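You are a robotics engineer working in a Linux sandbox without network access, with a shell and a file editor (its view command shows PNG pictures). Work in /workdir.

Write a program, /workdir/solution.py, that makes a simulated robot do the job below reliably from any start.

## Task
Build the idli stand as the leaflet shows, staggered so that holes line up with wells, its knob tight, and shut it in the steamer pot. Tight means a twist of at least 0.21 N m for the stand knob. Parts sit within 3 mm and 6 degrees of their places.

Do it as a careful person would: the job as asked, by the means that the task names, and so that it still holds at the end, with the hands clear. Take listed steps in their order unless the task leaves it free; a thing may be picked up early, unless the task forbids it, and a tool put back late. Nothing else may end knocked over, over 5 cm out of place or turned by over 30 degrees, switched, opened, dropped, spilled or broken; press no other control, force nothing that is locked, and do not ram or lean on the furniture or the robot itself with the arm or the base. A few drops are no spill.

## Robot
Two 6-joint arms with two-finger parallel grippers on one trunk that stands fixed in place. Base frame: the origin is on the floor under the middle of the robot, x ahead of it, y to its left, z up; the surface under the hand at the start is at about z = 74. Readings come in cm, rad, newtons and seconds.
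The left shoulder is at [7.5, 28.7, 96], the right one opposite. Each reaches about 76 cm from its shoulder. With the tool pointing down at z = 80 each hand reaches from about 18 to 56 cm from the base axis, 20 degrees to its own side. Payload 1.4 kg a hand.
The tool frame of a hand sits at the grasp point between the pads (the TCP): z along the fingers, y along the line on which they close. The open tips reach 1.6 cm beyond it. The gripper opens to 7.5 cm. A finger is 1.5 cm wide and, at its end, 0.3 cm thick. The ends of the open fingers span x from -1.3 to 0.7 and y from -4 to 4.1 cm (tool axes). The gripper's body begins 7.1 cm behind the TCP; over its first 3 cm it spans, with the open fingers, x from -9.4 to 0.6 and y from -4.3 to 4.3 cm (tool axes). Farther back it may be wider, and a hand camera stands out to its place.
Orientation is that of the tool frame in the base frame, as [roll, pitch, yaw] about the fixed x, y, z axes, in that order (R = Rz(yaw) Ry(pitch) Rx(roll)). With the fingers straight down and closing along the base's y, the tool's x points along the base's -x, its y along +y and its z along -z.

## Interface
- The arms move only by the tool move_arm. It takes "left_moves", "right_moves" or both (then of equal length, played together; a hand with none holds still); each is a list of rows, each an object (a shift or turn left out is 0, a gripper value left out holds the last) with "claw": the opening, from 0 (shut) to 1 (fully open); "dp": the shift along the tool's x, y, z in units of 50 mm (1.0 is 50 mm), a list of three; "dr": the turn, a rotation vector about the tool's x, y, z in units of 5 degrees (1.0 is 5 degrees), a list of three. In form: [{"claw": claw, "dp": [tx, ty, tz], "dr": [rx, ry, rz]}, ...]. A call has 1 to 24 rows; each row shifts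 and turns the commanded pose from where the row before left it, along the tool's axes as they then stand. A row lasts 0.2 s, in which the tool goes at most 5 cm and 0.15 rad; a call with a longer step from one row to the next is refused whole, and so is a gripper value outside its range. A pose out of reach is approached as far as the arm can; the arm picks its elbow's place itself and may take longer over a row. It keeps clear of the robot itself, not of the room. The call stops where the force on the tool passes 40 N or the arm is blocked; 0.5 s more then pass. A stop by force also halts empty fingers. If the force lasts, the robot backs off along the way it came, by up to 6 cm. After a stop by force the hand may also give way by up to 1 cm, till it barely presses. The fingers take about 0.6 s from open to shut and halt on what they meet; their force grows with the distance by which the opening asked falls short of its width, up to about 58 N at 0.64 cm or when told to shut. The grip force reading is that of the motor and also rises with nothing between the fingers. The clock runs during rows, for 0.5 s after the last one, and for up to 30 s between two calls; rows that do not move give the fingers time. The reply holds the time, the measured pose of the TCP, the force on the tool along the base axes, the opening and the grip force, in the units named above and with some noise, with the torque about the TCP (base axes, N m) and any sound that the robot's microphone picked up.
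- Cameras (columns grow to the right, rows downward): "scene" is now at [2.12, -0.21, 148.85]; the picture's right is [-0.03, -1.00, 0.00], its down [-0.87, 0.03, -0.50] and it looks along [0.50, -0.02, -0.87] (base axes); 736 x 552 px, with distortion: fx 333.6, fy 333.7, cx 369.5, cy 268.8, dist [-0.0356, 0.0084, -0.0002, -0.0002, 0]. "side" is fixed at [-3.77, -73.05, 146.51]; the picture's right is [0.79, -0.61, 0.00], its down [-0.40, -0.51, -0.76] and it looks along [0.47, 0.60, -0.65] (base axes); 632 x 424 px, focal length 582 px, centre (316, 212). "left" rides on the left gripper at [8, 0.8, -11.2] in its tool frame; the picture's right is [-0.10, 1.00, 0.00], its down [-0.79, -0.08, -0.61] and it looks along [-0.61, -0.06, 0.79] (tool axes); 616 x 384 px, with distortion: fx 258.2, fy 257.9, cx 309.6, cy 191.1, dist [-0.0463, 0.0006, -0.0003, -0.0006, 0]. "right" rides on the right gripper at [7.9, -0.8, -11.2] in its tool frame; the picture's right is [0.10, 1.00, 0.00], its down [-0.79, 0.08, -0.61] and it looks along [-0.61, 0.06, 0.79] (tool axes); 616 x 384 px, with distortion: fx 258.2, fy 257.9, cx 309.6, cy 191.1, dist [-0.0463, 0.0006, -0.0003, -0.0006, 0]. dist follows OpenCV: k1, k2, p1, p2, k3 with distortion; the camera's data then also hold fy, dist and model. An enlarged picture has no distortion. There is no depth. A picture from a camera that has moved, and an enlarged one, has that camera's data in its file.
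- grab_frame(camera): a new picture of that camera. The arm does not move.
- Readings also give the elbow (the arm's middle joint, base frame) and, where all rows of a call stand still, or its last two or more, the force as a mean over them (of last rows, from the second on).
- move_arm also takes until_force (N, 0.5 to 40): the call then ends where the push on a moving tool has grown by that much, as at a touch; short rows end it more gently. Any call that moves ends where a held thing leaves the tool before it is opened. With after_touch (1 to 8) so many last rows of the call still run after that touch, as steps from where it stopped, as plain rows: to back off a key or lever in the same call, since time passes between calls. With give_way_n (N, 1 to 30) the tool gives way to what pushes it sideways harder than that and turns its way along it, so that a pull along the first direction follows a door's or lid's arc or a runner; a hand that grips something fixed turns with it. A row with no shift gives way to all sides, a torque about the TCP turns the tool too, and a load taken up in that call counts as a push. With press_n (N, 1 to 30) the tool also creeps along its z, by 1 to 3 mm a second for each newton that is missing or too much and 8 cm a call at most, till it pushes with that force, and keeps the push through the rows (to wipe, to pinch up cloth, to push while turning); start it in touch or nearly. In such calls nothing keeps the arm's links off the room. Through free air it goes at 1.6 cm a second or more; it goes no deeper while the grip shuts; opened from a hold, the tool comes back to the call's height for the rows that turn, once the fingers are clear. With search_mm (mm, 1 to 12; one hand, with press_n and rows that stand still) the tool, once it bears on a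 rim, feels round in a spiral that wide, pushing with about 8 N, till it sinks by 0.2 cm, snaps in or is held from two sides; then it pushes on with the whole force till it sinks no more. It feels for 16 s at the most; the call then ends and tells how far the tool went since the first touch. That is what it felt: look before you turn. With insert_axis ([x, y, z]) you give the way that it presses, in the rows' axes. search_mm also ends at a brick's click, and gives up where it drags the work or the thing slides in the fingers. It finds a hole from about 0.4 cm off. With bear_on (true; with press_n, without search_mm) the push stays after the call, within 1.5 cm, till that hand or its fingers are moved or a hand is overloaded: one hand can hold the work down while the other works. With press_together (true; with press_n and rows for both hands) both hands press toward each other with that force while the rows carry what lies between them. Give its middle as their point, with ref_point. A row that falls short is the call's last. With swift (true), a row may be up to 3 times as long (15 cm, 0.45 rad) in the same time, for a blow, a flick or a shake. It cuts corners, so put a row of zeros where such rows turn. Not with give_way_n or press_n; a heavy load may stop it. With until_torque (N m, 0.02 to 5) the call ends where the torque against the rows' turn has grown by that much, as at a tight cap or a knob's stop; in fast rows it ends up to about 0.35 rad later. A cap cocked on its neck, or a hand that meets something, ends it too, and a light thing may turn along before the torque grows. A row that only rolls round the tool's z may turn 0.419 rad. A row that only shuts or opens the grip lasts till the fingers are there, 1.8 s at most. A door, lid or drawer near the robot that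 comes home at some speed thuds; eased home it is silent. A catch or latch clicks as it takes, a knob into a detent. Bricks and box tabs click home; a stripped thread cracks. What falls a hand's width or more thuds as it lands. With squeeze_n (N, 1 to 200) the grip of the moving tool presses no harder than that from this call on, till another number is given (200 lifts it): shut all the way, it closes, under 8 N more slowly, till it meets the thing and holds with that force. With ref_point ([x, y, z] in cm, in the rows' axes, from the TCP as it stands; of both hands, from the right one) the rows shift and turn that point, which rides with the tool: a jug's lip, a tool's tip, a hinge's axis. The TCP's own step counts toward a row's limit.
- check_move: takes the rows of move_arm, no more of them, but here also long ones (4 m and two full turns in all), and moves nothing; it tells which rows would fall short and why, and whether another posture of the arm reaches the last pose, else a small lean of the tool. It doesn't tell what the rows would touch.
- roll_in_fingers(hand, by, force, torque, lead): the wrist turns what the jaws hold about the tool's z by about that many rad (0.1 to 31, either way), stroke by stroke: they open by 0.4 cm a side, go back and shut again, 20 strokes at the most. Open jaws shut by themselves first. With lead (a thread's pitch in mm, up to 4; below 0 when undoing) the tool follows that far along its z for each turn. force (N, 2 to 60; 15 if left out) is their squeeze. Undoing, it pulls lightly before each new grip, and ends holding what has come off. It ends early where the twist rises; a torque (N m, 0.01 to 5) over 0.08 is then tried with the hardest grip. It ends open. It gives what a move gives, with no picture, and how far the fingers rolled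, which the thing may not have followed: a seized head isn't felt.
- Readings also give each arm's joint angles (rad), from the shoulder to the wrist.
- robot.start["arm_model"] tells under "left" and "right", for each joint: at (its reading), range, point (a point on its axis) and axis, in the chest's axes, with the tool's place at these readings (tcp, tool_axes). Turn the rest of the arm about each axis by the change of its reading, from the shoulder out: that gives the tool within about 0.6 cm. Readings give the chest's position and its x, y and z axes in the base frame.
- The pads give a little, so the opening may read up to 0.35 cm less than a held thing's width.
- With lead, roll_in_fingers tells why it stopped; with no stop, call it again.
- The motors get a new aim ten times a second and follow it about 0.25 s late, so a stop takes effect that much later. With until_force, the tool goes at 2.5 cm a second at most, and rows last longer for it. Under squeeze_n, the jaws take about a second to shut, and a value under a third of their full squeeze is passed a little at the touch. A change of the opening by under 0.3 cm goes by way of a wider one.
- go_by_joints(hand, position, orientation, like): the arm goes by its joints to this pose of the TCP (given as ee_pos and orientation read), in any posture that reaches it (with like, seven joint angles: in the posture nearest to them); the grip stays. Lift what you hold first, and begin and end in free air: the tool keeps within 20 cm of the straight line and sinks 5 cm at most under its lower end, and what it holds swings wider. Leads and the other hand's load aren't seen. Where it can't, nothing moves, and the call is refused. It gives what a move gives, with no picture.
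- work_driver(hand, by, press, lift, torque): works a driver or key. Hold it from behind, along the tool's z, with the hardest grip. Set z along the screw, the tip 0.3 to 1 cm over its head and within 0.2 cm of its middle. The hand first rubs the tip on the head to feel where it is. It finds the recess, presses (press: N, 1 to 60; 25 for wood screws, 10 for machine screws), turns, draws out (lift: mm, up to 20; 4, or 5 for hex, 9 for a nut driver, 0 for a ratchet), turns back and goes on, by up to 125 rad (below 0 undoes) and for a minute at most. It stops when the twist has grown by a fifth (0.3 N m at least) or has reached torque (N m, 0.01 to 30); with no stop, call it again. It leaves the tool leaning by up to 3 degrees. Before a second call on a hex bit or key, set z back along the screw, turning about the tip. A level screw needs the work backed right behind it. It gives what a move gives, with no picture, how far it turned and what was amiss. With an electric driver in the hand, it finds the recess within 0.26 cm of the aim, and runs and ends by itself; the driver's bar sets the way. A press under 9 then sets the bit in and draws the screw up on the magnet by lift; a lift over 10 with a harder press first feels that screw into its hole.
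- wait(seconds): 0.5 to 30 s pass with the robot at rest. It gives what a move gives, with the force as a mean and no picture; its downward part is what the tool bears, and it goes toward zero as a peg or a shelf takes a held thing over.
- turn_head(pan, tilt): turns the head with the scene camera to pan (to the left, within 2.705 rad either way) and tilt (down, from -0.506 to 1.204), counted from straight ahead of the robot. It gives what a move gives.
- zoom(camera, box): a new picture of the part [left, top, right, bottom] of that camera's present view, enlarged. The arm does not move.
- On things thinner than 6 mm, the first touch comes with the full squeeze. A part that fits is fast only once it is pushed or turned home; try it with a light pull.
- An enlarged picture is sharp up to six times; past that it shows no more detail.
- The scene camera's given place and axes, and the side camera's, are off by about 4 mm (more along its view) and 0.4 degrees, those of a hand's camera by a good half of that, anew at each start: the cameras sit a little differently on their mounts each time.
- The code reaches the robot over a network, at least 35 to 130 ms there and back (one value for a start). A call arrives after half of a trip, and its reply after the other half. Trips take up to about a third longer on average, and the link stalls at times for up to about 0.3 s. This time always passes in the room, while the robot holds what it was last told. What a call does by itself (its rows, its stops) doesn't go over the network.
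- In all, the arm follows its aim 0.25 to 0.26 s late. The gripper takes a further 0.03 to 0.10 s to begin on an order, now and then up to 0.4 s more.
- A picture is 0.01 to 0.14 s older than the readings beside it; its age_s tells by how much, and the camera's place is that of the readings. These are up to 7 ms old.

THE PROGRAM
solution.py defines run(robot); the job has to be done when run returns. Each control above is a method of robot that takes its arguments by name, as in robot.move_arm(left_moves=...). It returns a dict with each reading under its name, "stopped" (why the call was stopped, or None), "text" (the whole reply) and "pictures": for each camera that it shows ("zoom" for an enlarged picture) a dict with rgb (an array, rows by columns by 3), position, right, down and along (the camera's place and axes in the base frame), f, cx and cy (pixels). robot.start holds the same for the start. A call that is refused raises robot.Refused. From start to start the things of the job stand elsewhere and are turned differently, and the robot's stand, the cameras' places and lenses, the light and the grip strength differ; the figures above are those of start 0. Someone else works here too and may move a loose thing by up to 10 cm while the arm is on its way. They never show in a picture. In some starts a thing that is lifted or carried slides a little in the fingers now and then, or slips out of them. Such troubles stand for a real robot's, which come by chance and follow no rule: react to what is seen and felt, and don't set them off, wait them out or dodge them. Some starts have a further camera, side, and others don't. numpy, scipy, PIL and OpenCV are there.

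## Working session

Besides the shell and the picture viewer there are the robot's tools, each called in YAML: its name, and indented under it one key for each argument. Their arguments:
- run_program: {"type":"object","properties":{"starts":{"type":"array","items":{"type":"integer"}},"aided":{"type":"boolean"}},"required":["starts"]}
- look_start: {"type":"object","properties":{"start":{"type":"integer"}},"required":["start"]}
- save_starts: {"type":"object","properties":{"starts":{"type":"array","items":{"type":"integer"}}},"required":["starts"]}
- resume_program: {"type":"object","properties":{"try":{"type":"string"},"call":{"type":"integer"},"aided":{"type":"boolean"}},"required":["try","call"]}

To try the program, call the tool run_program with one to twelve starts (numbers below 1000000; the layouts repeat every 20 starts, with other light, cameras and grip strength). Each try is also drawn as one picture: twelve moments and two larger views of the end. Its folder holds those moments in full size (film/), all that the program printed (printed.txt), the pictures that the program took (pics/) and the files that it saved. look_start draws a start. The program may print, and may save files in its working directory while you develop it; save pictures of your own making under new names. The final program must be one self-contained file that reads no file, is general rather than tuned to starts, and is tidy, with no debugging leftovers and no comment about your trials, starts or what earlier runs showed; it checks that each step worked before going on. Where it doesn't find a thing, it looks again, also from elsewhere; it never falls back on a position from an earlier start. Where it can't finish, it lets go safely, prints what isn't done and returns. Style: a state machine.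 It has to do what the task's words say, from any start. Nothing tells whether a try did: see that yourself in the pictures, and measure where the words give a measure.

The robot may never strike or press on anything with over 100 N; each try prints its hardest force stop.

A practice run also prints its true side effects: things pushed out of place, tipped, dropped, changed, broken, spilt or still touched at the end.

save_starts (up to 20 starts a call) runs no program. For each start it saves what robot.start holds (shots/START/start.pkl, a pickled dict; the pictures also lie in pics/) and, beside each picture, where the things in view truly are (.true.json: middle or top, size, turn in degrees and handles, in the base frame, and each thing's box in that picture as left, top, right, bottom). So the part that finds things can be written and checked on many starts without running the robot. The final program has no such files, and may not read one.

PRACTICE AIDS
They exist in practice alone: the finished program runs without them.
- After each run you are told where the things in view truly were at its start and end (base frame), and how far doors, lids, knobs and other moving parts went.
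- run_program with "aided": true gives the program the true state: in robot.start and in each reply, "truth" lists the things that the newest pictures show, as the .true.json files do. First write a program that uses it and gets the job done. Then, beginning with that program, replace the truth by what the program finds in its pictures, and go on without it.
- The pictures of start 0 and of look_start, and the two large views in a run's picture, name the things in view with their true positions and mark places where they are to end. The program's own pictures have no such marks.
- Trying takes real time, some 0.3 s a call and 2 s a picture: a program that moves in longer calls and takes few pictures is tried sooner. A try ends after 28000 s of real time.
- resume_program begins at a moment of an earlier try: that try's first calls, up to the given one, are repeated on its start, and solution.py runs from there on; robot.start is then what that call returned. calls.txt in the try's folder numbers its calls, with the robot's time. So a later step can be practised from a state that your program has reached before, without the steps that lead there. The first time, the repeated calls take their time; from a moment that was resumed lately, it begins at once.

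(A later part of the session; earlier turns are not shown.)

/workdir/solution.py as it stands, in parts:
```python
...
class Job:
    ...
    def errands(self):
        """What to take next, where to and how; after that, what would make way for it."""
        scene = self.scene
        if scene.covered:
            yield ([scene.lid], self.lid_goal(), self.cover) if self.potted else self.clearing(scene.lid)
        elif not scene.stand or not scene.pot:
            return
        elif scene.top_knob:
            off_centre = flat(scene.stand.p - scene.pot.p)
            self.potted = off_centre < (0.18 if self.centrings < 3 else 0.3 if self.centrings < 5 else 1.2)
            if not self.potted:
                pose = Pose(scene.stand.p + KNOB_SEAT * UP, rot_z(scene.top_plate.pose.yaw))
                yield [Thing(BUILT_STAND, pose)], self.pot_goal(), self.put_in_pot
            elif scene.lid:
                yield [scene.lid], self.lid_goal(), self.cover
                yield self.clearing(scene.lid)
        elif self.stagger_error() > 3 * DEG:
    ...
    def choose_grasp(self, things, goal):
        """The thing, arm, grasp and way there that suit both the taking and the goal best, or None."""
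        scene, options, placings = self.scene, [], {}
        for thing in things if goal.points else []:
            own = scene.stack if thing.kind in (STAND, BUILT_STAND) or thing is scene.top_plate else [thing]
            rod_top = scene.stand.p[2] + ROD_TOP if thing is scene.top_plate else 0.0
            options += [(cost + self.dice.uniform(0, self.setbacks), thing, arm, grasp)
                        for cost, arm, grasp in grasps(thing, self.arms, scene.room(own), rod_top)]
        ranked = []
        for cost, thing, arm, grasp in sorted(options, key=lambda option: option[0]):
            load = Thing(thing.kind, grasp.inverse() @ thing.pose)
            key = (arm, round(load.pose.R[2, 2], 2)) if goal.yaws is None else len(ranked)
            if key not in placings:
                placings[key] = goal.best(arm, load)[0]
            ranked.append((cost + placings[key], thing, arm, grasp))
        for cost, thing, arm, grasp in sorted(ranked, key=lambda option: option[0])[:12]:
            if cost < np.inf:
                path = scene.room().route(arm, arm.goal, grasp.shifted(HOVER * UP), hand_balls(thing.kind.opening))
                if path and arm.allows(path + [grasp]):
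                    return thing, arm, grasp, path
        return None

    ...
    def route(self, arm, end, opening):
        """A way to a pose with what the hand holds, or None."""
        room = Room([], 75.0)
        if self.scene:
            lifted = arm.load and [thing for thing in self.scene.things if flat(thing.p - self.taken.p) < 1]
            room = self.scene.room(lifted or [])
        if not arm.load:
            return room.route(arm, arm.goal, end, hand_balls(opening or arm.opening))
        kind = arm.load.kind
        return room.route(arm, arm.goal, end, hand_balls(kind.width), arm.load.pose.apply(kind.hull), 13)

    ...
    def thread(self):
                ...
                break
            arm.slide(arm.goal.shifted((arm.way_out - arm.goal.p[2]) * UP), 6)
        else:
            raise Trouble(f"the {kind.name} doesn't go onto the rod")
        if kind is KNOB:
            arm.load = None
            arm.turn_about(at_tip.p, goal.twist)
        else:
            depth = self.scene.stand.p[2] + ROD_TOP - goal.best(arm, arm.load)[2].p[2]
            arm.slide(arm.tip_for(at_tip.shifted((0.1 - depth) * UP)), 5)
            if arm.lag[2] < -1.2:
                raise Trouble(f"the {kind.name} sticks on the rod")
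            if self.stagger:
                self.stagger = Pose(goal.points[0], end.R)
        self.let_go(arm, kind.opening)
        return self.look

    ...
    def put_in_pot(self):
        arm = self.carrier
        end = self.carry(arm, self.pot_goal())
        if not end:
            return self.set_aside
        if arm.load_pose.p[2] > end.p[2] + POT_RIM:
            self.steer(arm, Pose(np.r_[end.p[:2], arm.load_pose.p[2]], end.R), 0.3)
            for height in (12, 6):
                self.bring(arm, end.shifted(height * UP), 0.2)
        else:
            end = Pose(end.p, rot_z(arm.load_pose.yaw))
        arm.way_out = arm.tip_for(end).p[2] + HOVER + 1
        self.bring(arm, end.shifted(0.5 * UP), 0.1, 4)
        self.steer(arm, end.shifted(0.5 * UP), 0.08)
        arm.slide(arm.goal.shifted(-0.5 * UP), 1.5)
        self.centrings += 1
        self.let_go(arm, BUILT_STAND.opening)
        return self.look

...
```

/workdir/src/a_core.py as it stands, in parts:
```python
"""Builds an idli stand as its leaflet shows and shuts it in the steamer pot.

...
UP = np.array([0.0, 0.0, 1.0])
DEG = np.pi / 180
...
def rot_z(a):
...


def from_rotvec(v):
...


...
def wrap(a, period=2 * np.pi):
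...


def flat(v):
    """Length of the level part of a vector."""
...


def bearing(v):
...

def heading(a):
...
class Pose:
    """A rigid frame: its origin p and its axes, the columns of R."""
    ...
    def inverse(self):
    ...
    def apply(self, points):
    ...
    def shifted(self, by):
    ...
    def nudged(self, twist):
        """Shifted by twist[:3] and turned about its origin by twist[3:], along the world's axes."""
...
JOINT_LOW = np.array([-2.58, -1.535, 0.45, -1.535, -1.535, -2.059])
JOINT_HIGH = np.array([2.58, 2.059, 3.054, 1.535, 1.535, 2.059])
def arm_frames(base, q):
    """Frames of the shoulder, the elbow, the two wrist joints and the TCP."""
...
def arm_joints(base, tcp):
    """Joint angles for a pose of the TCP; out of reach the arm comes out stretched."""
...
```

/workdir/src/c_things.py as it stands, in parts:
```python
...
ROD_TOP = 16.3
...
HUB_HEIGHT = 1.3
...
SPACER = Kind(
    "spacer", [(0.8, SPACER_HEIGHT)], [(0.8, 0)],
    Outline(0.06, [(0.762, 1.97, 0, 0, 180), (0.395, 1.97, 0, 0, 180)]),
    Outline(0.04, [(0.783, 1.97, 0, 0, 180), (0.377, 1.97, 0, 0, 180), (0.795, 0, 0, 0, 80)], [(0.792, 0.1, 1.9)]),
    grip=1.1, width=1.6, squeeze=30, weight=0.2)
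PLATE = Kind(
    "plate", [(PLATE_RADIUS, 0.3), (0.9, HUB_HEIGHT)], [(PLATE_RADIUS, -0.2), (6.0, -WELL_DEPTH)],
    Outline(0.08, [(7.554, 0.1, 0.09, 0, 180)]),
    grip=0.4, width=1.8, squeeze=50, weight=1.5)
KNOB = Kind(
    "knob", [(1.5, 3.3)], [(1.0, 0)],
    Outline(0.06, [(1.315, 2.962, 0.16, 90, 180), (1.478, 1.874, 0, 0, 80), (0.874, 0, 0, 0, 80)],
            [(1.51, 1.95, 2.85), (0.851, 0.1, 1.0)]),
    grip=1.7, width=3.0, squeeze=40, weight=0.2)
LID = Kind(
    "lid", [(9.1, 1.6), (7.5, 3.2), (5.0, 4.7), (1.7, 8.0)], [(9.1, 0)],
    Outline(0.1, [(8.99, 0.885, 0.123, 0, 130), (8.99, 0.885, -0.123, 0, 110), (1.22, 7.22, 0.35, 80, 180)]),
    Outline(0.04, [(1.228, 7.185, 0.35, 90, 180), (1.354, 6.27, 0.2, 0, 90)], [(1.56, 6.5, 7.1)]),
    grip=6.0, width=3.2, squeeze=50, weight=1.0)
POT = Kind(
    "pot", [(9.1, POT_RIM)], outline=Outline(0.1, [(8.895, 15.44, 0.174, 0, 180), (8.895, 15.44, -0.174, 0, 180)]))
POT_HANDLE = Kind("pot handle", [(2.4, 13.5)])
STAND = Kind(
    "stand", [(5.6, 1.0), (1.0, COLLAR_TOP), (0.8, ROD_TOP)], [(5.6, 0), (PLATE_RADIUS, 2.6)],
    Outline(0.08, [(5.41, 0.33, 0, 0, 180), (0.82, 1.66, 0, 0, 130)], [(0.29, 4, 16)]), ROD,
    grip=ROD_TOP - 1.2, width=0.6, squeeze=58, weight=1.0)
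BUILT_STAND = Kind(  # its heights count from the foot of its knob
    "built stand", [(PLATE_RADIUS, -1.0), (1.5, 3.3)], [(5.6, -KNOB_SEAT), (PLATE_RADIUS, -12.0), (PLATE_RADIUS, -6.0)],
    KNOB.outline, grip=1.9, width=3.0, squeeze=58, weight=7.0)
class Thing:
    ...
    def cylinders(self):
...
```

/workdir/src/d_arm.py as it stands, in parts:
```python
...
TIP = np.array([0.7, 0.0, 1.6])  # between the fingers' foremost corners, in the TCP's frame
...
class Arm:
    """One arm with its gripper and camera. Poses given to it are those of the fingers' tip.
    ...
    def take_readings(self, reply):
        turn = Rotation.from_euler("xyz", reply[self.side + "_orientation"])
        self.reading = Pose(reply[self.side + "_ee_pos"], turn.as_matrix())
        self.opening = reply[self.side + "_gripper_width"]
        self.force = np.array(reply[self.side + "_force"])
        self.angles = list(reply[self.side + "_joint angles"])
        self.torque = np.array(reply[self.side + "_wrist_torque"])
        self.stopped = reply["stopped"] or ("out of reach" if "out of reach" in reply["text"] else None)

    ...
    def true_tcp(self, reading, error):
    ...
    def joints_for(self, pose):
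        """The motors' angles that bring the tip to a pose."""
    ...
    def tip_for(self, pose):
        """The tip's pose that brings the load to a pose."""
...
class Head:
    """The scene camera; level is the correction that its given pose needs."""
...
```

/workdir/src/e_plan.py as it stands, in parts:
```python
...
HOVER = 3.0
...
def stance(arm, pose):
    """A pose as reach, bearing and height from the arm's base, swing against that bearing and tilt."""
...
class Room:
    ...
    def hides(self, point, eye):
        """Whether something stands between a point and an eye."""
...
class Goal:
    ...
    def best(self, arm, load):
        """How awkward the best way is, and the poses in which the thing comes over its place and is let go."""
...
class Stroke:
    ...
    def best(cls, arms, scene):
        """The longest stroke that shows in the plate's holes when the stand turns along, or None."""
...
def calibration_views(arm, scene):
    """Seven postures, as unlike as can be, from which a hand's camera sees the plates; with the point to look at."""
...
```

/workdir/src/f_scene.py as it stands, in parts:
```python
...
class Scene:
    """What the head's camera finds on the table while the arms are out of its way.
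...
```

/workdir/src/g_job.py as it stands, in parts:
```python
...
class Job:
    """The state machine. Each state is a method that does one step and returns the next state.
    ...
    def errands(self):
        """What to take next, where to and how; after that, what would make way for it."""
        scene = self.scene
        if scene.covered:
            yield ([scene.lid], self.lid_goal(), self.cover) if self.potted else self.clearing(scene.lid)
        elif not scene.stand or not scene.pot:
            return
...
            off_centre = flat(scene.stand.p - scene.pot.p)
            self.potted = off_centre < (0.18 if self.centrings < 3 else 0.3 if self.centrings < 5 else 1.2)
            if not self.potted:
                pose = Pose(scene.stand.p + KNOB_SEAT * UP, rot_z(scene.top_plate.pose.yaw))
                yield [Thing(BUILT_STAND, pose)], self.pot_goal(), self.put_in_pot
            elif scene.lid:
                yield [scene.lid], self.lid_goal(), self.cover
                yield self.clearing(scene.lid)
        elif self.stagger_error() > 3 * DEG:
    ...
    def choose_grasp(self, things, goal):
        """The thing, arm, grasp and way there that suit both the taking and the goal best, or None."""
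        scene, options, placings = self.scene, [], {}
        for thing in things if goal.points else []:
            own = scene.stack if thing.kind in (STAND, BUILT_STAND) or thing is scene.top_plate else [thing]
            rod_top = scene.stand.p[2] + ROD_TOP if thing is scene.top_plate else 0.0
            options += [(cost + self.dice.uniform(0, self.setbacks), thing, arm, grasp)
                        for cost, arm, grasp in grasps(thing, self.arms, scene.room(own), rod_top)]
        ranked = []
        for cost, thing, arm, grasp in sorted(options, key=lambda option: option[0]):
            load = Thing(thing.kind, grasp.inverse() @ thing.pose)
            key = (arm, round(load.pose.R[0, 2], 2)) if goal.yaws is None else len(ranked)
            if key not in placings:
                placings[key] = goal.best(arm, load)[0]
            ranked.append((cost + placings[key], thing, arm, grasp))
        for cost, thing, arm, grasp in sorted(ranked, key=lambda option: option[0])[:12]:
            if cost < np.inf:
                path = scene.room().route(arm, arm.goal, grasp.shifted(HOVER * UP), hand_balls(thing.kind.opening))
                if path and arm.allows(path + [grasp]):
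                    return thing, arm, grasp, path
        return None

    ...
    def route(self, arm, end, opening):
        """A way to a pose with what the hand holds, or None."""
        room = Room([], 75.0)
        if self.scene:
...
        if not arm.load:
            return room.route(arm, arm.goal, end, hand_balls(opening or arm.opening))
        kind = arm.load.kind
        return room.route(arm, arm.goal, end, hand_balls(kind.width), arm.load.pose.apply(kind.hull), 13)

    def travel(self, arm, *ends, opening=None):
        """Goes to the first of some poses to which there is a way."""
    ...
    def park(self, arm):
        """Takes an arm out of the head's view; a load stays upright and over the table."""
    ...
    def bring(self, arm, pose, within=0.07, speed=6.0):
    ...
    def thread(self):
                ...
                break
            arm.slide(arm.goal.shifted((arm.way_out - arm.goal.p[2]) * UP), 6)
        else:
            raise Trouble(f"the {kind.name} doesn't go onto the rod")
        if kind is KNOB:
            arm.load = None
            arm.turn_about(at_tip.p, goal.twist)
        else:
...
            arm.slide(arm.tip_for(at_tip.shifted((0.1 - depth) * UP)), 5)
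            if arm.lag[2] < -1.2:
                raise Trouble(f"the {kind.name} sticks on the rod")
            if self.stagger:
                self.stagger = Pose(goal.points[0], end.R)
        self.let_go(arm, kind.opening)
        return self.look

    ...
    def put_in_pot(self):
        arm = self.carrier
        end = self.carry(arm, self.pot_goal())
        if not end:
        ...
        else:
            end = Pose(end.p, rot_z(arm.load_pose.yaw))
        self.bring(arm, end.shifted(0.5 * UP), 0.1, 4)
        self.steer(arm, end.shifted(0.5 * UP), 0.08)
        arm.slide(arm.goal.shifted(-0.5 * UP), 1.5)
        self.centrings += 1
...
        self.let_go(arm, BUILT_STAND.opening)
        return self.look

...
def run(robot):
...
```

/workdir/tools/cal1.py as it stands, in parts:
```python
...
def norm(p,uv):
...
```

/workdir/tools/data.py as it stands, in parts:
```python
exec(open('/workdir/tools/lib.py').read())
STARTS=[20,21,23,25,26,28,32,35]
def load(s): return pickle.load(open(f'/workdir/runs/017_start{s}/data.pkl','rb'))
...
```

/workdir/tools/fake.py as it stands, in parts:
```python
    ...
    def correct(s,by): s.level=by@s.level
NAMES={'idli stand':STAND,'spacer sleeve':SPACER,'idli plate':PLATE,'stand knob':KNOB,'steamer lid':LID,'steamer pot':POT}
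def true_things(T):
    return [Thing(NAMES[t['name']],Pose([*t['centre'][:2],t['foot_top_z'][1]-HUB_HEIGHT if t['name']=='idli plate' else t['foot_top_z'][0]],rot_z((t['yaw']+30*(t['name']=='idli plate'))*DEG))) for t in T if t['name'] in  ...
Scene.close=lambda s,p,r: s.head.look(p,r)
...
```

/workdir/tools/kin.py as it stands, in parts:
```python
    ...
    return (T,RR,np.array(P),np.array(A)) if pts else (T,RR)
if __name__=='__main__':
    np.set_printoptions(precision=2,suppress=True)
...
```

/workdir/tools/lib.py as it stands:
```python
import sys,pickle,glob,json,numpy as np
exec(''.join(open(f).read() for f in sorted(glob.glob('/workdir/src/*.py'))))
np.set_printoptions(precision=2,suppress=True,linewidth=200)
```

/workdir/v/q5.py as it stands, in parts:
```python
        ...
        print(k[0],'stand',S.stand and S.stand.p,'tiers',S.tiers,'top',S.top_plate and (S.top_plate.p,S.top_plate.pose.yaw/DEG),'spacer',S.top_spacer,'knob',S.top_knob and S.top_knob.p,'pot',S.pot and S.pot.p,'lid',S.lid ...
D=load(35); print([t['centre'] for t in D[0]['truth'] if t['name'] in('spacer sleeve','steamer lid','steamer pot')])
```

```bash
cd /workdir; ls src; python3 - <<'E'
p='/workdir/src/g_job.py'; s=open(p).read()
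def rep(a,b):
    global s
    assert a in s,a
    s=s.replace(a,b)
rep('''            depth = self.scene.stand.p[2] + ROD_TOP - goal.best(arm, arm.load)[2].p[2]
''','''            depth = self.scene.stand.p[2] + ROD_TOP - (goal.best(arm, arm.load)[2] or end).p[2]
''')
rep('''            lifted = arm.load and [thing for thing in self.scene.things if flat(thing.p - self.taken.p) < 1]
            room = self.scene.room(lifted or [])
''','''            room = self.scene.room([thing for thing in self.scene.things if arm.load and thing.kind is not POT
                                    and flat(thing.p - self.taken.p) < 1])
''')
rep('''        arm.way_out = arm.tip_for(end).p[2] + HOVER + 1
        self.bring(arm, end.shifted(0.5 * UP), 0.1, 4)''','''        self.bring(arm, end.shifted(0.5 * UP), 0.1, 4)''')
rep('''        self.centrings += 1
''','''        self.centrings += 1
        arm.way_out = arm.goal.p[2] + HOVER + 1
''')
rep("        elif scene.top_knob:\n","        elif self.tight and scene.top_plate:\n")
rep("round(load.pose.R[2, 2], 2)","round(load.pose.R[0, 2], 2)")
open(p,'w').write(s)
E
cat > tools/mock.py <<'E'
"""logic test without pictures: perfect arm, perfect vision"""
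exec(open('/workdir/tools/lib.py').read())
import time as _t, types
NAMES={'idli stand':STAND,'spacer sleeve':SPACER,'idli plate':PLATE,'stand knob':KNOB,'steamer lid':LID,'steamer pot':POT}
class Refused(Exception): pass
class World:
    def __init__(s,n):
        s.start=pickle.load(open(f'/workdir/shots/{n}/start.pkl','rb')); s.Refused=Refused
        T={}
        for f in glob.glob(f'/workdir/shots/{n}/pics/*.true.json'):
            for t in json.load(open(f))['things']: T[(t['name'],*t['centre'])]=t
        s.T=list(T.values())
        s.loose=[Thing(NAMES[t['name']],Pose([*t['centre'][:2],t['foot_top_z'][1]-HUB_HEIGHT if t['name']=='idli plate' else min(t['foot_top_z'][0],74.4)],rot_z((t['yaw']+30*(t['name']=='idli plate'))*DEG))) for t in s.T if t['name'] in NAMES]
        g=lambda k:[t for t in s.loose if t.kind is k]
        s.stand,s.pot,s.lid=g(STAND)[0],g(POT)[0],g(LID)[0]; s.lid.pose.p[2]=74
        s.missing=4-len(g(SPACER))
        for i in range(s.missing): s.loose.append(Thing(SPACER,Pose(s.lid.p+[3,2,0])))
        s.on=[]; s.held={}; s.time=0; s.screwed=0; s.ev=[]; s.hook=None
        s.cmd={a:Pose(s.start[a+'_ee_pos'],Rotation.from_euler('xyz',s.start[a+'_orientation']).as_matrix()) for a in('left','right')}
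        s.w={'left':7.5,'right':7.5}; s.gripknob=False; s.press=False
    def reply(s):
        r=dict(stopped=None,text='')
        for a,c in s.cmd.items():
            r.update({a+'_ee_pos':c.p,a+'_orientation':Rotation.from_matrix(c.R).as_euler('xyz'),a+'_gripper_width':s.w[a],a+'_force':[0,0,0],a+'_wrist_torque':[0,0,0.45 if s.job.arms[a=='right'].weight<-10 else 0.07],a+'_joint angles':[0]*7})
        return r
    def turn_head(s,**k): pass
    def check_move(s,**k): return dict(text='ok')
    def move_arm(s,left_moves=None,right_moves=None,**k):
        a='left' if left_moves else 'right'; rows=left_moves or right_moves; arm=s.job.arms[a=='right']; s.time+=0.6+0.2*len(rows); assert len(rows)<=24
        for r in rows:
            dp=np.array(r.get('dp',[0,0,0.]))*5; dr=np.array(r.get('dr',[0,0,0.]))*5*DEG; assert np.linalg.norm(dp)<=5 and np.linalg.norm(dr)<=.15
            old=s.cmd[a]; s.cmd[a]=old@Pose(dp,from_rotvec(dr)); q=arm_joints(arm.base,s.cmd[a]); m=min((q-JOINT_LOW).min(),(JOINT_HIGH-q).min())
            if m<-0.01: s.ev.append('JOINT LIMIT %s %s'%(a,np.round(q,2)))
            tip=arm.true_tcp(s.cmd[a],arm.error)@Pose(TIP)
            if s.gripknob:
                d=-wrap(bearing(s.cmd[a].R[:,1])-bearing(old.R[:,1])); s.screwed+=d
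                if s.screwed>12*np.pi:
                    for t in s.on: t.pose.R=rot_z(-d)@t.pose.R
            if 'claw' in r:
                s.time+=0.6
                if r['claw']==0 and a not in s.held:
                    c=[t for t in s.loose+s.on if t.kind is not POT and np.linalg.norm(t.pose.apply(t.kind.grip*UP)-tip.p)<1.3]
                    t=c[0] if c else None; s.w[a]=t.kind.width-0.15 if t else 0
                    if t and t.kind is KNOB and t in s.on:
                        if s.job.tight: t=s.stand
                        else: s.gripknob=True; t=None
                    if t: s.held[a]=[(x,tip.inverse()@x.pose) for x in [t]+(s.on if t is s.stand else [])]
                elif r['claw']>0:
                    s.w[a]=r['claw']*7.5; s.gripknob=False
                    if a in s.held:
                        t=s.held.pop(a)[0][0]; z=t.p[2]
                        if t is s.stand:
                            f=74+0.4*(flat(t.p-s.pot.p)<1)
                            for x in [t]+s.on: x.pose.p[2]+=f-z
                        elif flat(t.p-s.stand.p)<0.4 and t is not s.lid:
                            if t not in s.on:
                                t.pose.p[2]=75.6+sum(x.kind.body[-1][1] for x in s.on); s.loose.remove(t); s.on.append(t)
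                        elif t.kind is not PLATE: t.pose.p[2]=74+14.7*(flat(t.p-s.pot.p)<1)
                        t.pose.R=rot_z(t.pose.yaw)
                        s.ev.append('%s%s t%.0f drop%.1f%s'%(a[0],t.kind.name[:5],stance(arm,tip)[4]/DEG,z-t.p[2],'' if t in s.on or flat(t.p-s.pot.p)<1 else ' ASIDE%s'%np.round(t.p[:2])))
                        if s.hook: s.hook(s)
            if a in s.held:
                tp=arm.pose if False else tip
                for x,h in s.held[a]: x.pose=tp@h
        return s.reply()
Arm.aim_for=lambda self,pose: arm_frames(self.base,self.joints_for(pose.nudged(self.trim)))[-1]
def scene_init(self,head,back=None):
    w=W; w.time+=4; self.back=back or 75; self.eye=np.array([2,0,149.]); self.overview=None
    held=[x for h in w.held.values() for x,_ in h]; cp=lambda t:Thing(t.kind,Pose(t.p,t.pose.R)); L=[t for t in w.loose if t not in held]
    self.pot=cp(w.pot); self.lid=cp(w.lid) if w.lid in L else None; self.stand=cp(w.stand) if w.stand in L else None
    self.covered=bool(self.lid and self.lid.p[2]>80); on=w.on if self.stand else []
    pl=[t for t in on if t.kind is PLATE]; self.tiers=len(pl); self.top_plate=cp(pl[-1]) if pl else None
    self.top_spacer=bool(on) and on[-1].kind is SPACER; self.top_knob=cp(on[-1]) if on and on[-1].kind is KNOB else None
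    self.plates=[cp(t) for t in L if t.kind is PLATE]; self.spacers=[]; self.knob=None
    self.handles=[Thing(POT_HANDLE,Pose(self.pot.p+9.8*heading(w.pot.pose.yaw+t+sd))) for t in(0,np.pi) for sd in(-.2,.2)]
    rm=self.room()
    for t in L:
        if t.kind in(SPACER,KNOB) and not rm.hides(t.p+t.kind.body[0][1]*UP,self.eye) and not(self.lid and flat(t.p-self.lid.p)<9.3):
            if t.kind is SPACER: self.spacers.append(cp(t))
            else: self.knob=cp(t)
    W.seen=self
Scene.__init__=scene_init; Scene.levelling=lambda s:Pose(np.zeros(3)); Scene.gather=lambda s,*a:None
class FC:
    CORNER,CELL=Chart.CORNER,Chart.CELL
    def __init__(s,v): pass
    def bare_table(s,seeds):
        P=s.CORNER+(2*np.moveaxis(np.indices((450,700)),0,-1)+.5)*.1; o=W.pot0-[54.7,-27]
        m=(P[...,0]>23.5+o[0])&(P[...,1]>-62+o[1])&(P[...,1]<48+o[1])
        for t in W.T:
            if 'tray' in t['name']:
                l=(P-t['centre'][:2])@rot_z(t['yaw']*DEG)[:2,:2]; m&=(abs(l)>np.array(t['size'][:2])/2+.5).any(-1)
        for t in W.seen.things:
            for x,y,r,top in t.cylinders():
                for z in np.linspace(74,top,4): k=75/(149-z); m&=flat(P-([2,0]+(np.array([x,y])-[2,0])*k))>r*k+.4
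        return m
Chart=FC
Head.look=lambda s,*a:None; Head.correct=lambda s,b:None
def cal(self):
    arm=self.uncalibrated.pop(0)
    for pose,_ in calibration_views(arm,self.scene): self.travel(arm,pose); W.time+=1
    self.park(arm); return self.calibrate if self.uncalibrated else self.look
Job.calibrate=cal
def sight(self,arm,thing):
    W.time+=.8
    if thing.kind is BUILT_STAND: return thing.pose
    t=min([t for t in W.loose+W.on if t.kind is thing.kind],key=lambda t:np.linalg.norm(t.p-thing.p)); return Pose(t.p,t.pose.R)
Job.sight=sight; Job.track=lambda s,a,v:True; Job.confirm=lambda s,*a:None; Job.find_rod=lambda s,a:W.stand.p+ROD_TOP*UP
_init=Job.__init__
def init(s,r): _init(s,r); r.job=s
Job.__init__=init
_print=print
def print(*a): W.ev.append('>'+' '.join(map(str,a))[:90])
def trial(n,hook=None,tag=''):
    global W
    W=World(n); W.hook=hook; W.pot0=W.pot.p[:2].copy(); t0=_t.process_time(); run(W)
    _print(n,tag,'sim %.0f cpu %.0f'%(W.time,_t.process_time()-t0),'stroke',W.job.stroke and (W.job.stroke.arm.side[0],round(W.job.stroke.angle/DEG),round(W.job.stroke.tilt/DEG)),' | '.join(W.ev[:40]),flush=True)
if __name__=='__main__':
    for n in sys.argv[1:]: trial(int(n))
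E
(python3 tools/mock.py 0 1 2 3 4 5 6 7 8 9 > v/m1.txt 2>&1 &) ; python3 tools/mock.py 10 11 12 13 14 15 16 17 18 19 > v/m2.txt 2>&1; sleep 15; cat v/m1.txt v/m2.txt | cut -c1-700
```

```text
a_core.py
b_vision.py
c_things.py
d_arm.py
e_plan.py
f_scene.py
g_job.py
0  sim 439 cpu 7 stroke ('r', 105, 25) rspace t47 drop2.8 | rplate t47 drop1.5 | rspace t47 drop0.1 | lplate t40 drop0.1 | lspace t40 drop0.1 | lplate t40 drop0.1 | lspace t40 drop0.1 | lplate t33 drop0.1 | rknob t33 drop0.1 | >Looking again: there is no way for the right arm. | >Looking again: there is no way for the right arm. | >Looking again: there is no way for the right arm. | >Looking again: there is no way for the right arm. | >Looking again: there is no way for the right arm. | >Looking again: there is no way for the right arm. | >Looking again: there is no way for the right arm. | >Looking again: there is no way for the right arm. | >Not done: tightening the knob, setting the stand
1  sim 747 cpu 9 stroke ('r', 165, 16) lspace t47 drop2.8 | rplate t47 drop1.5 | lspace t47 drop0.1 | rplate t47 drop0.1 | rspace t16 drop0.1 | rplate t25 drop0.1 | lspace t47 drop0.1 | lplate t47 drop0.1 | lknob t47 drop0.1 | rstand t40 drop-0.0 | rlid t25 drop-0.0 | >The stand is built, its knob is tight and it is shut in the pot.
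2  sim 442 cpu 8 stroke ('r', 165, 16) rspace t47 drop2.8 | rplate t47 drop1.5 | rspace t47 drop0.1 | lplate t47 drop0.1 | rspace t33 drop0.1 | rplate t25 drop0.1 | lspace t47 drop0.1 | rplate t40 drop0.1 | rknob t40 drop0.1 | >Looking again: there is no way for the right arm. | >Looking again: there is no way for the right arm. | >Looking again: there is no way for the right arm. | >Looking again: there is no way for the right arm. | >Looking again: there is no way for the right arm. | >Looking again: there is no way for the right arm. | >Looking again: there is no way for the right arm. | >Looking again: there is no way for the right arm. | >Not done: tightening the knob, setting the stand
3  sim 475 cpu 6 stroke ('l', 150, 33) rspace t47 drop2.8 | lplate t47 drop1.5 | lspace t47 drop0.1 | lplate t40 drop0.1 | lspace t40 drop0.1 | lplate t33 drop0.1 | rlid t63 drop-0.1 ASIDE[ 48. -44.] | rspace t40 drop0.1 | lplate t40 drop0.1 | lknob t47 drop0.1 | >Looking again: there is no way for the left arm. | >Looking again: there is no way for the left arm. | >Looking again: there is no way for the left arm. | >Looking again: there is no way for the left arm. | >Looking again: there is no way for the left arm. | >Looking again: there is no way for the left arm. | >Looking again: there is no way for the left arm. | >Looking again: there is no way for the left arm. | >Not done: tightenin
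4  sim 773 cpu 9 stroke ('r', 150, 16) lspace t47 drop2.8 | lplate t47 drop1.5 | rspace t47 drop0.1 | lplate t40 drop0.1 | rspace t47 drop0.1 | rplate t16 drop0.1 | rlid t25 drop-0.1 ASIDE[ 45. -51.] | rspace t33 drop0.1 | lplate t33 drop0.1 | lknob t33 drop0.1 | rstand t40 drop-0.0 | rlid t25 drop-0.0 | >The stand is built, its knob is tight and it is shut in the pot.
5  sim 881 cpu 9 stroke ('l', 60, 40) lspace t47 drop2.8 | lplate t47 drop1.5 | lspace t47 drop0.1 | lplate t40 drop0.1 | lspace t40 drop0.1 | lplate t40 drop0.1 | lspace t40 drop0.1 | lplate t40 drop0.1 | rknob t47 drop0.1 | rstand t47 drop-0.0 | rlid t33 drop-0.0 | >The stand is built, its knob is tight and it is shut in the pot.
6  sim 442 cpu 6 stroke ('r', 150, 25) rspace t47 drop2.8 | rplate t47 drop1.5 | lspace t47 drop0.1 | rplate t40 drop0.1 | rspace t40 drop0.1 | rplate t40 drop0.1 | rspace t25 drop0.1 | lplate t47 drop0.1 | rknob t33 drop0.1 | >Looking again: there is no way for the right arm. | >Looking again: there is no way for the right arm. | >Looking again: there is no way for the right arm. | >Looking again: there is no way for the right arm. | >Looking again: there is no way for the right arm. | >Looking again: there is no way for the right arm. | >Looking again: there is no way for the right arm. | >Looking again: there is no way for the right arm. | >Not done: tightening the knob, setting the stand
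7  sim 785 cpu 8 stroke ('r', 105, 40) lspace t47 drop2.8 | rplate t47 drop1.5 | rspace t47 drop0.1 | lplate t40 drop0.1 | lspace t40 drop0.1 | lplate t40 drop0.1 | rspace t47 drop0.1 | lplate t40 drop0.1 | rknob t47 drop0.1 | rstand t40 drop-0.0 | rlid t33 drop-0.0 | >The stand is built, its knob is tight and it is shut in the pot.
8  sim 369 cpu 10 stroke None rspace t47 drop2.8 | rplate t47 drop1.5 | lspace t47 drop0.1 | lplate t33 drop0.3 | lspace t25 drop0.1 | rplate t16 drop0.1 | lspace t47 drop0.1 | >Looking again: there is no way for the right arm. | >Looking again: there is no way for the right arm. | >Looking again: there is no way for the right arm. | >Looking again: there is no way for the right arm. | >Looking again: there is no way for the right arm. | >Looking again: there is no way for the right arm. | >Looking again: there is no way for the right arm. | >Looking again: there is no way for the right arm. | >Not done: stacking the spacers and plates, tightening the knob, setting the stand in the p
9  sim 715 cpu 8 stroke None rspace t47 drop2.8 | rplate t47 drop1.5 | rspace t47 drop0.1 | rplate t40 drop0.1 | lspace t33 drop0.1 | lplate t33 drop0.1 | rlid t16 drop-0.1 ASIDE[ 40. -48.] | >Looking again: the next part can't be found or reached. | >Looking again: the next part can't be found or reached. | >Looking again: the next part can't be found or reached. | >Looking again: the next part can't be found or reached. | >Looking again: the next part can't be found or reached. | >Looking again: the next part can't be found or reached. | >Looking again: the next part can't be found or reached. | >Looking again: the next part can't be found or reached. | >Not done: stacking the spacers and 
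10  sim 816 cpu 10 stroke ('r', 105, 33) lspace t47 drop2.8 | lplate t47 drop1.5 | lspace t47 drop0.1 | lplate t40 drop0.1 | lspace t40 drop0.1 | rplate t25 drop0.1 | rspace t40 drop0.1 | lplate t33 drop0.1 | rlid t25 drop-0.1 ASIDE[ 45. -48.] | rknob t33 drop0.1 | rstand t40 drop-0.0 | rlid t33 drop-0.0 | >The stand is built, its knob is tight and it is shut in the pot.
11  sim 744 cpu 9 stroke ('r', 150, 16) rspace t47 drop2.8 | rplate t47 drop1.5 | lspace t47 drop0.1 | rplate t40 drop0.1 | lspace t40 drop0.1 | rplate t16 drop0.1 | lspace t40 drop0.1 | lplate t40 drop0.1 | rknob t33 drop0.1 | rstand t40 drop-0.0 | rlid t33 drop-0.0 | >The stand is built, its knob is tight and it is shut in the pot.
12  sim 766 cpu 9 stroke ('l', 165, 16) lspace t47 drop2.8 | lplate t47 drop1.5 | lspace t47 drop0.1 | lplate t40 drop0.1 | rspace t40 drop0.1 | lplate t16 drop0.1 | rlid t16 drop-0.1 ASIDE[ 39. -39.] | lspace t40 drop0.1 | lplate t25 drop0.1 | rknob t47 drop0.1 | rstand t47 drop-0.0 | rlid t40 drop-0.0 | >The stand is built, its knob is tight and it is shut in the pot.
13  sim 477 cpu 7 stroke ('r', 150, 16) rspace t47 drop2.8 | rplate t47 drop1.5 | rspace t47 drop0.1 | lplate t40 drop0.1 | rspace t47 drop0.1 | lplate t40 drop0.1 | rlid t25 drop-0.1 ASIDE[ 49. -55.] | rspace t40 drop0.1 | lplate t40 drop0.1 | lknob t47 drop0.1 | >Looking again: there is no way for the right arm. | >Looking again: there is no way for the right arm. | >Looking again: there is no way for the right arm. | >Looking again: there is no way for the right arm. | >Looking again: there is no way for the right arm. | >Looking again: there is no way for the right arm. | >Looking again: there is no way for the right arm. | >Looking again: there is no way for the right arm. | >Not done: 
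14  sim 437 cpu 8 stroke ('l', 105, 25) lspace t47 drop2.8 | lplate t47 drop1.5 | lspace t47 drop0.1 | lplate t40 drop0.1 | lspace t40 drop0.1 | lplate t25 drop0.1 | lspace t25 drop0.1 | lplate t33 drop0.1 | lknob t33 drop0.1 | >Looking again: there is no way for the left arm. | >Looking again: there is no way for the left arm. | >Looking again: there is no way for the left arm. | >Looking again: there is no way for the left arm. | >Looking again: there is no way for the left arm. | >Looking again: there is no way for the left arm. | >Looking again: there is no way for the left arm. | >Looking again: there is no way for the left arm. | >Not done: tightening the knob, setting the stand in the
15  sim 753 cpu 10 stroke ('r', 165, 16) rspace t47 drop2.8 | rplate t47 drop1.5 | rspace t33 drop1.6 | rplate t40 drop0.1 | rspace t40 drop0.1 | rplate t33 drop0.1 | lspace t47 drop0.1 | rplate t47 drop0.1 | lknob t47 drop0.1 | rstand t40 drop-0.0 | rlid t33 drop-0.0 | >The stand is built, its knob is tight and it is shut in the pot.
16  sim 483 cpu 7 stroke ('l', 90, 40) lspace t47 drop2.8 | lplate t47 drop1.5 | lspace t47 drop0.1 | lplate t40 drop0.1 | lspace t40 drop0.1 | rplate t40 drop0.1 | rlid t16 drop-0.1 ASIDE[ 36. -44.] | lspace t47 drop0.1 | lplate t47 drop0.1 | lknob t47 drop0.1 | >Looking again: there is no way for the left arm. | >Looking again: there is no way for the left arm. | >Looking again: there is no way for the left arm. | >Looking again: there is no way for the left arm. | >Looking again: there is no way for the left arm. | >Looking again: there is no way for the left arm. | >Looking again: there is no way for the left arm. | >Looking again: there is no way for the left arm. | >Not done: tightenin
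17  sim 449 cpu 7 stroke ('r', 165, 6) lspace t47 drop2.8 | rplate t47 drop1.5 | rspace t47 drop0.1 | lplate t40 drop0.1 | lspace t40 drop0.1 | rplate t33 drop0.1 | lspace t47 drop0.1 | lplate t40 drop0.1 | lknob t47 drop0.1 | >Looking again: there is no way for the right arm. | >Looking again: there is no way for the right arm. | >Looking again: there is no way for the right arm. | >Looking again: there is no way for the right arm. | >Looking again: there is no way for the right arm. | >Looking again: there is no way for the right arm. | >Looking again: there is no way for the right arm. | >Looking again: there is no way for the right arm. | >Not done: tightening the knob, setting the stand
18  sim 740 cpu 7 stroke ('r', 150, 16) rspace t47 drop2.8 | rplate t47 drop1.5 | rspace t47 drop0.1 | rplate t47 drop0.1 | rspace t16 drop0.1 | rplate t40 drop0.1 | lspace t47 drop0.1 | lplate t47 drop0.1 | rknob t16 drop0.1 | rstand t40 drop-0.0 | rlid t40 drop-0.0 | >The stand is built, its knob is tight and it is shut in the pot.
19  sim 685 cpu 8 stroke None lspace t47 drop2.8 | rplate t47 drop1.5 | rspace t47 drop0.1 | lplate t40 drop0.1 | lspace t40 drop0.1 | rplate t40 drop0.1 | >Looking again: the next part can't be found or reached. | >Looking again: the next part can't be found or reached. | >Looking again: the next part can't be found or reached. | >Looking again: the next part can't be found or reached. | >Looking again: the next part can't be found or reached. | >Looking again: the next part can't be found or reached. | >Looking again: the next part can't be found or reached. | >Looking again: the next part can't be found or reached. | >Not done: stacking the spacers and plates, tightening the knob, setting
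```

```bash
cd /workdir; ls; wc -l src/*; cat tools/build.sh
```

```text
pics
runs
shots
solution.py
src
start0
tools
v
  152 src/a_core.py
  280 src/b_vision.py
  109 src/c_things.py
  237 src/d_arm.py
  230 src/e_plan.py
  213 src/f_scene.py
  594 src/g_job.py
 1815 total
#!/bin/bash
cd /workdir; cat src/*.py "$@" > solution.py; python3 -m py_compile solution.py && rm -rf __pycache__
```

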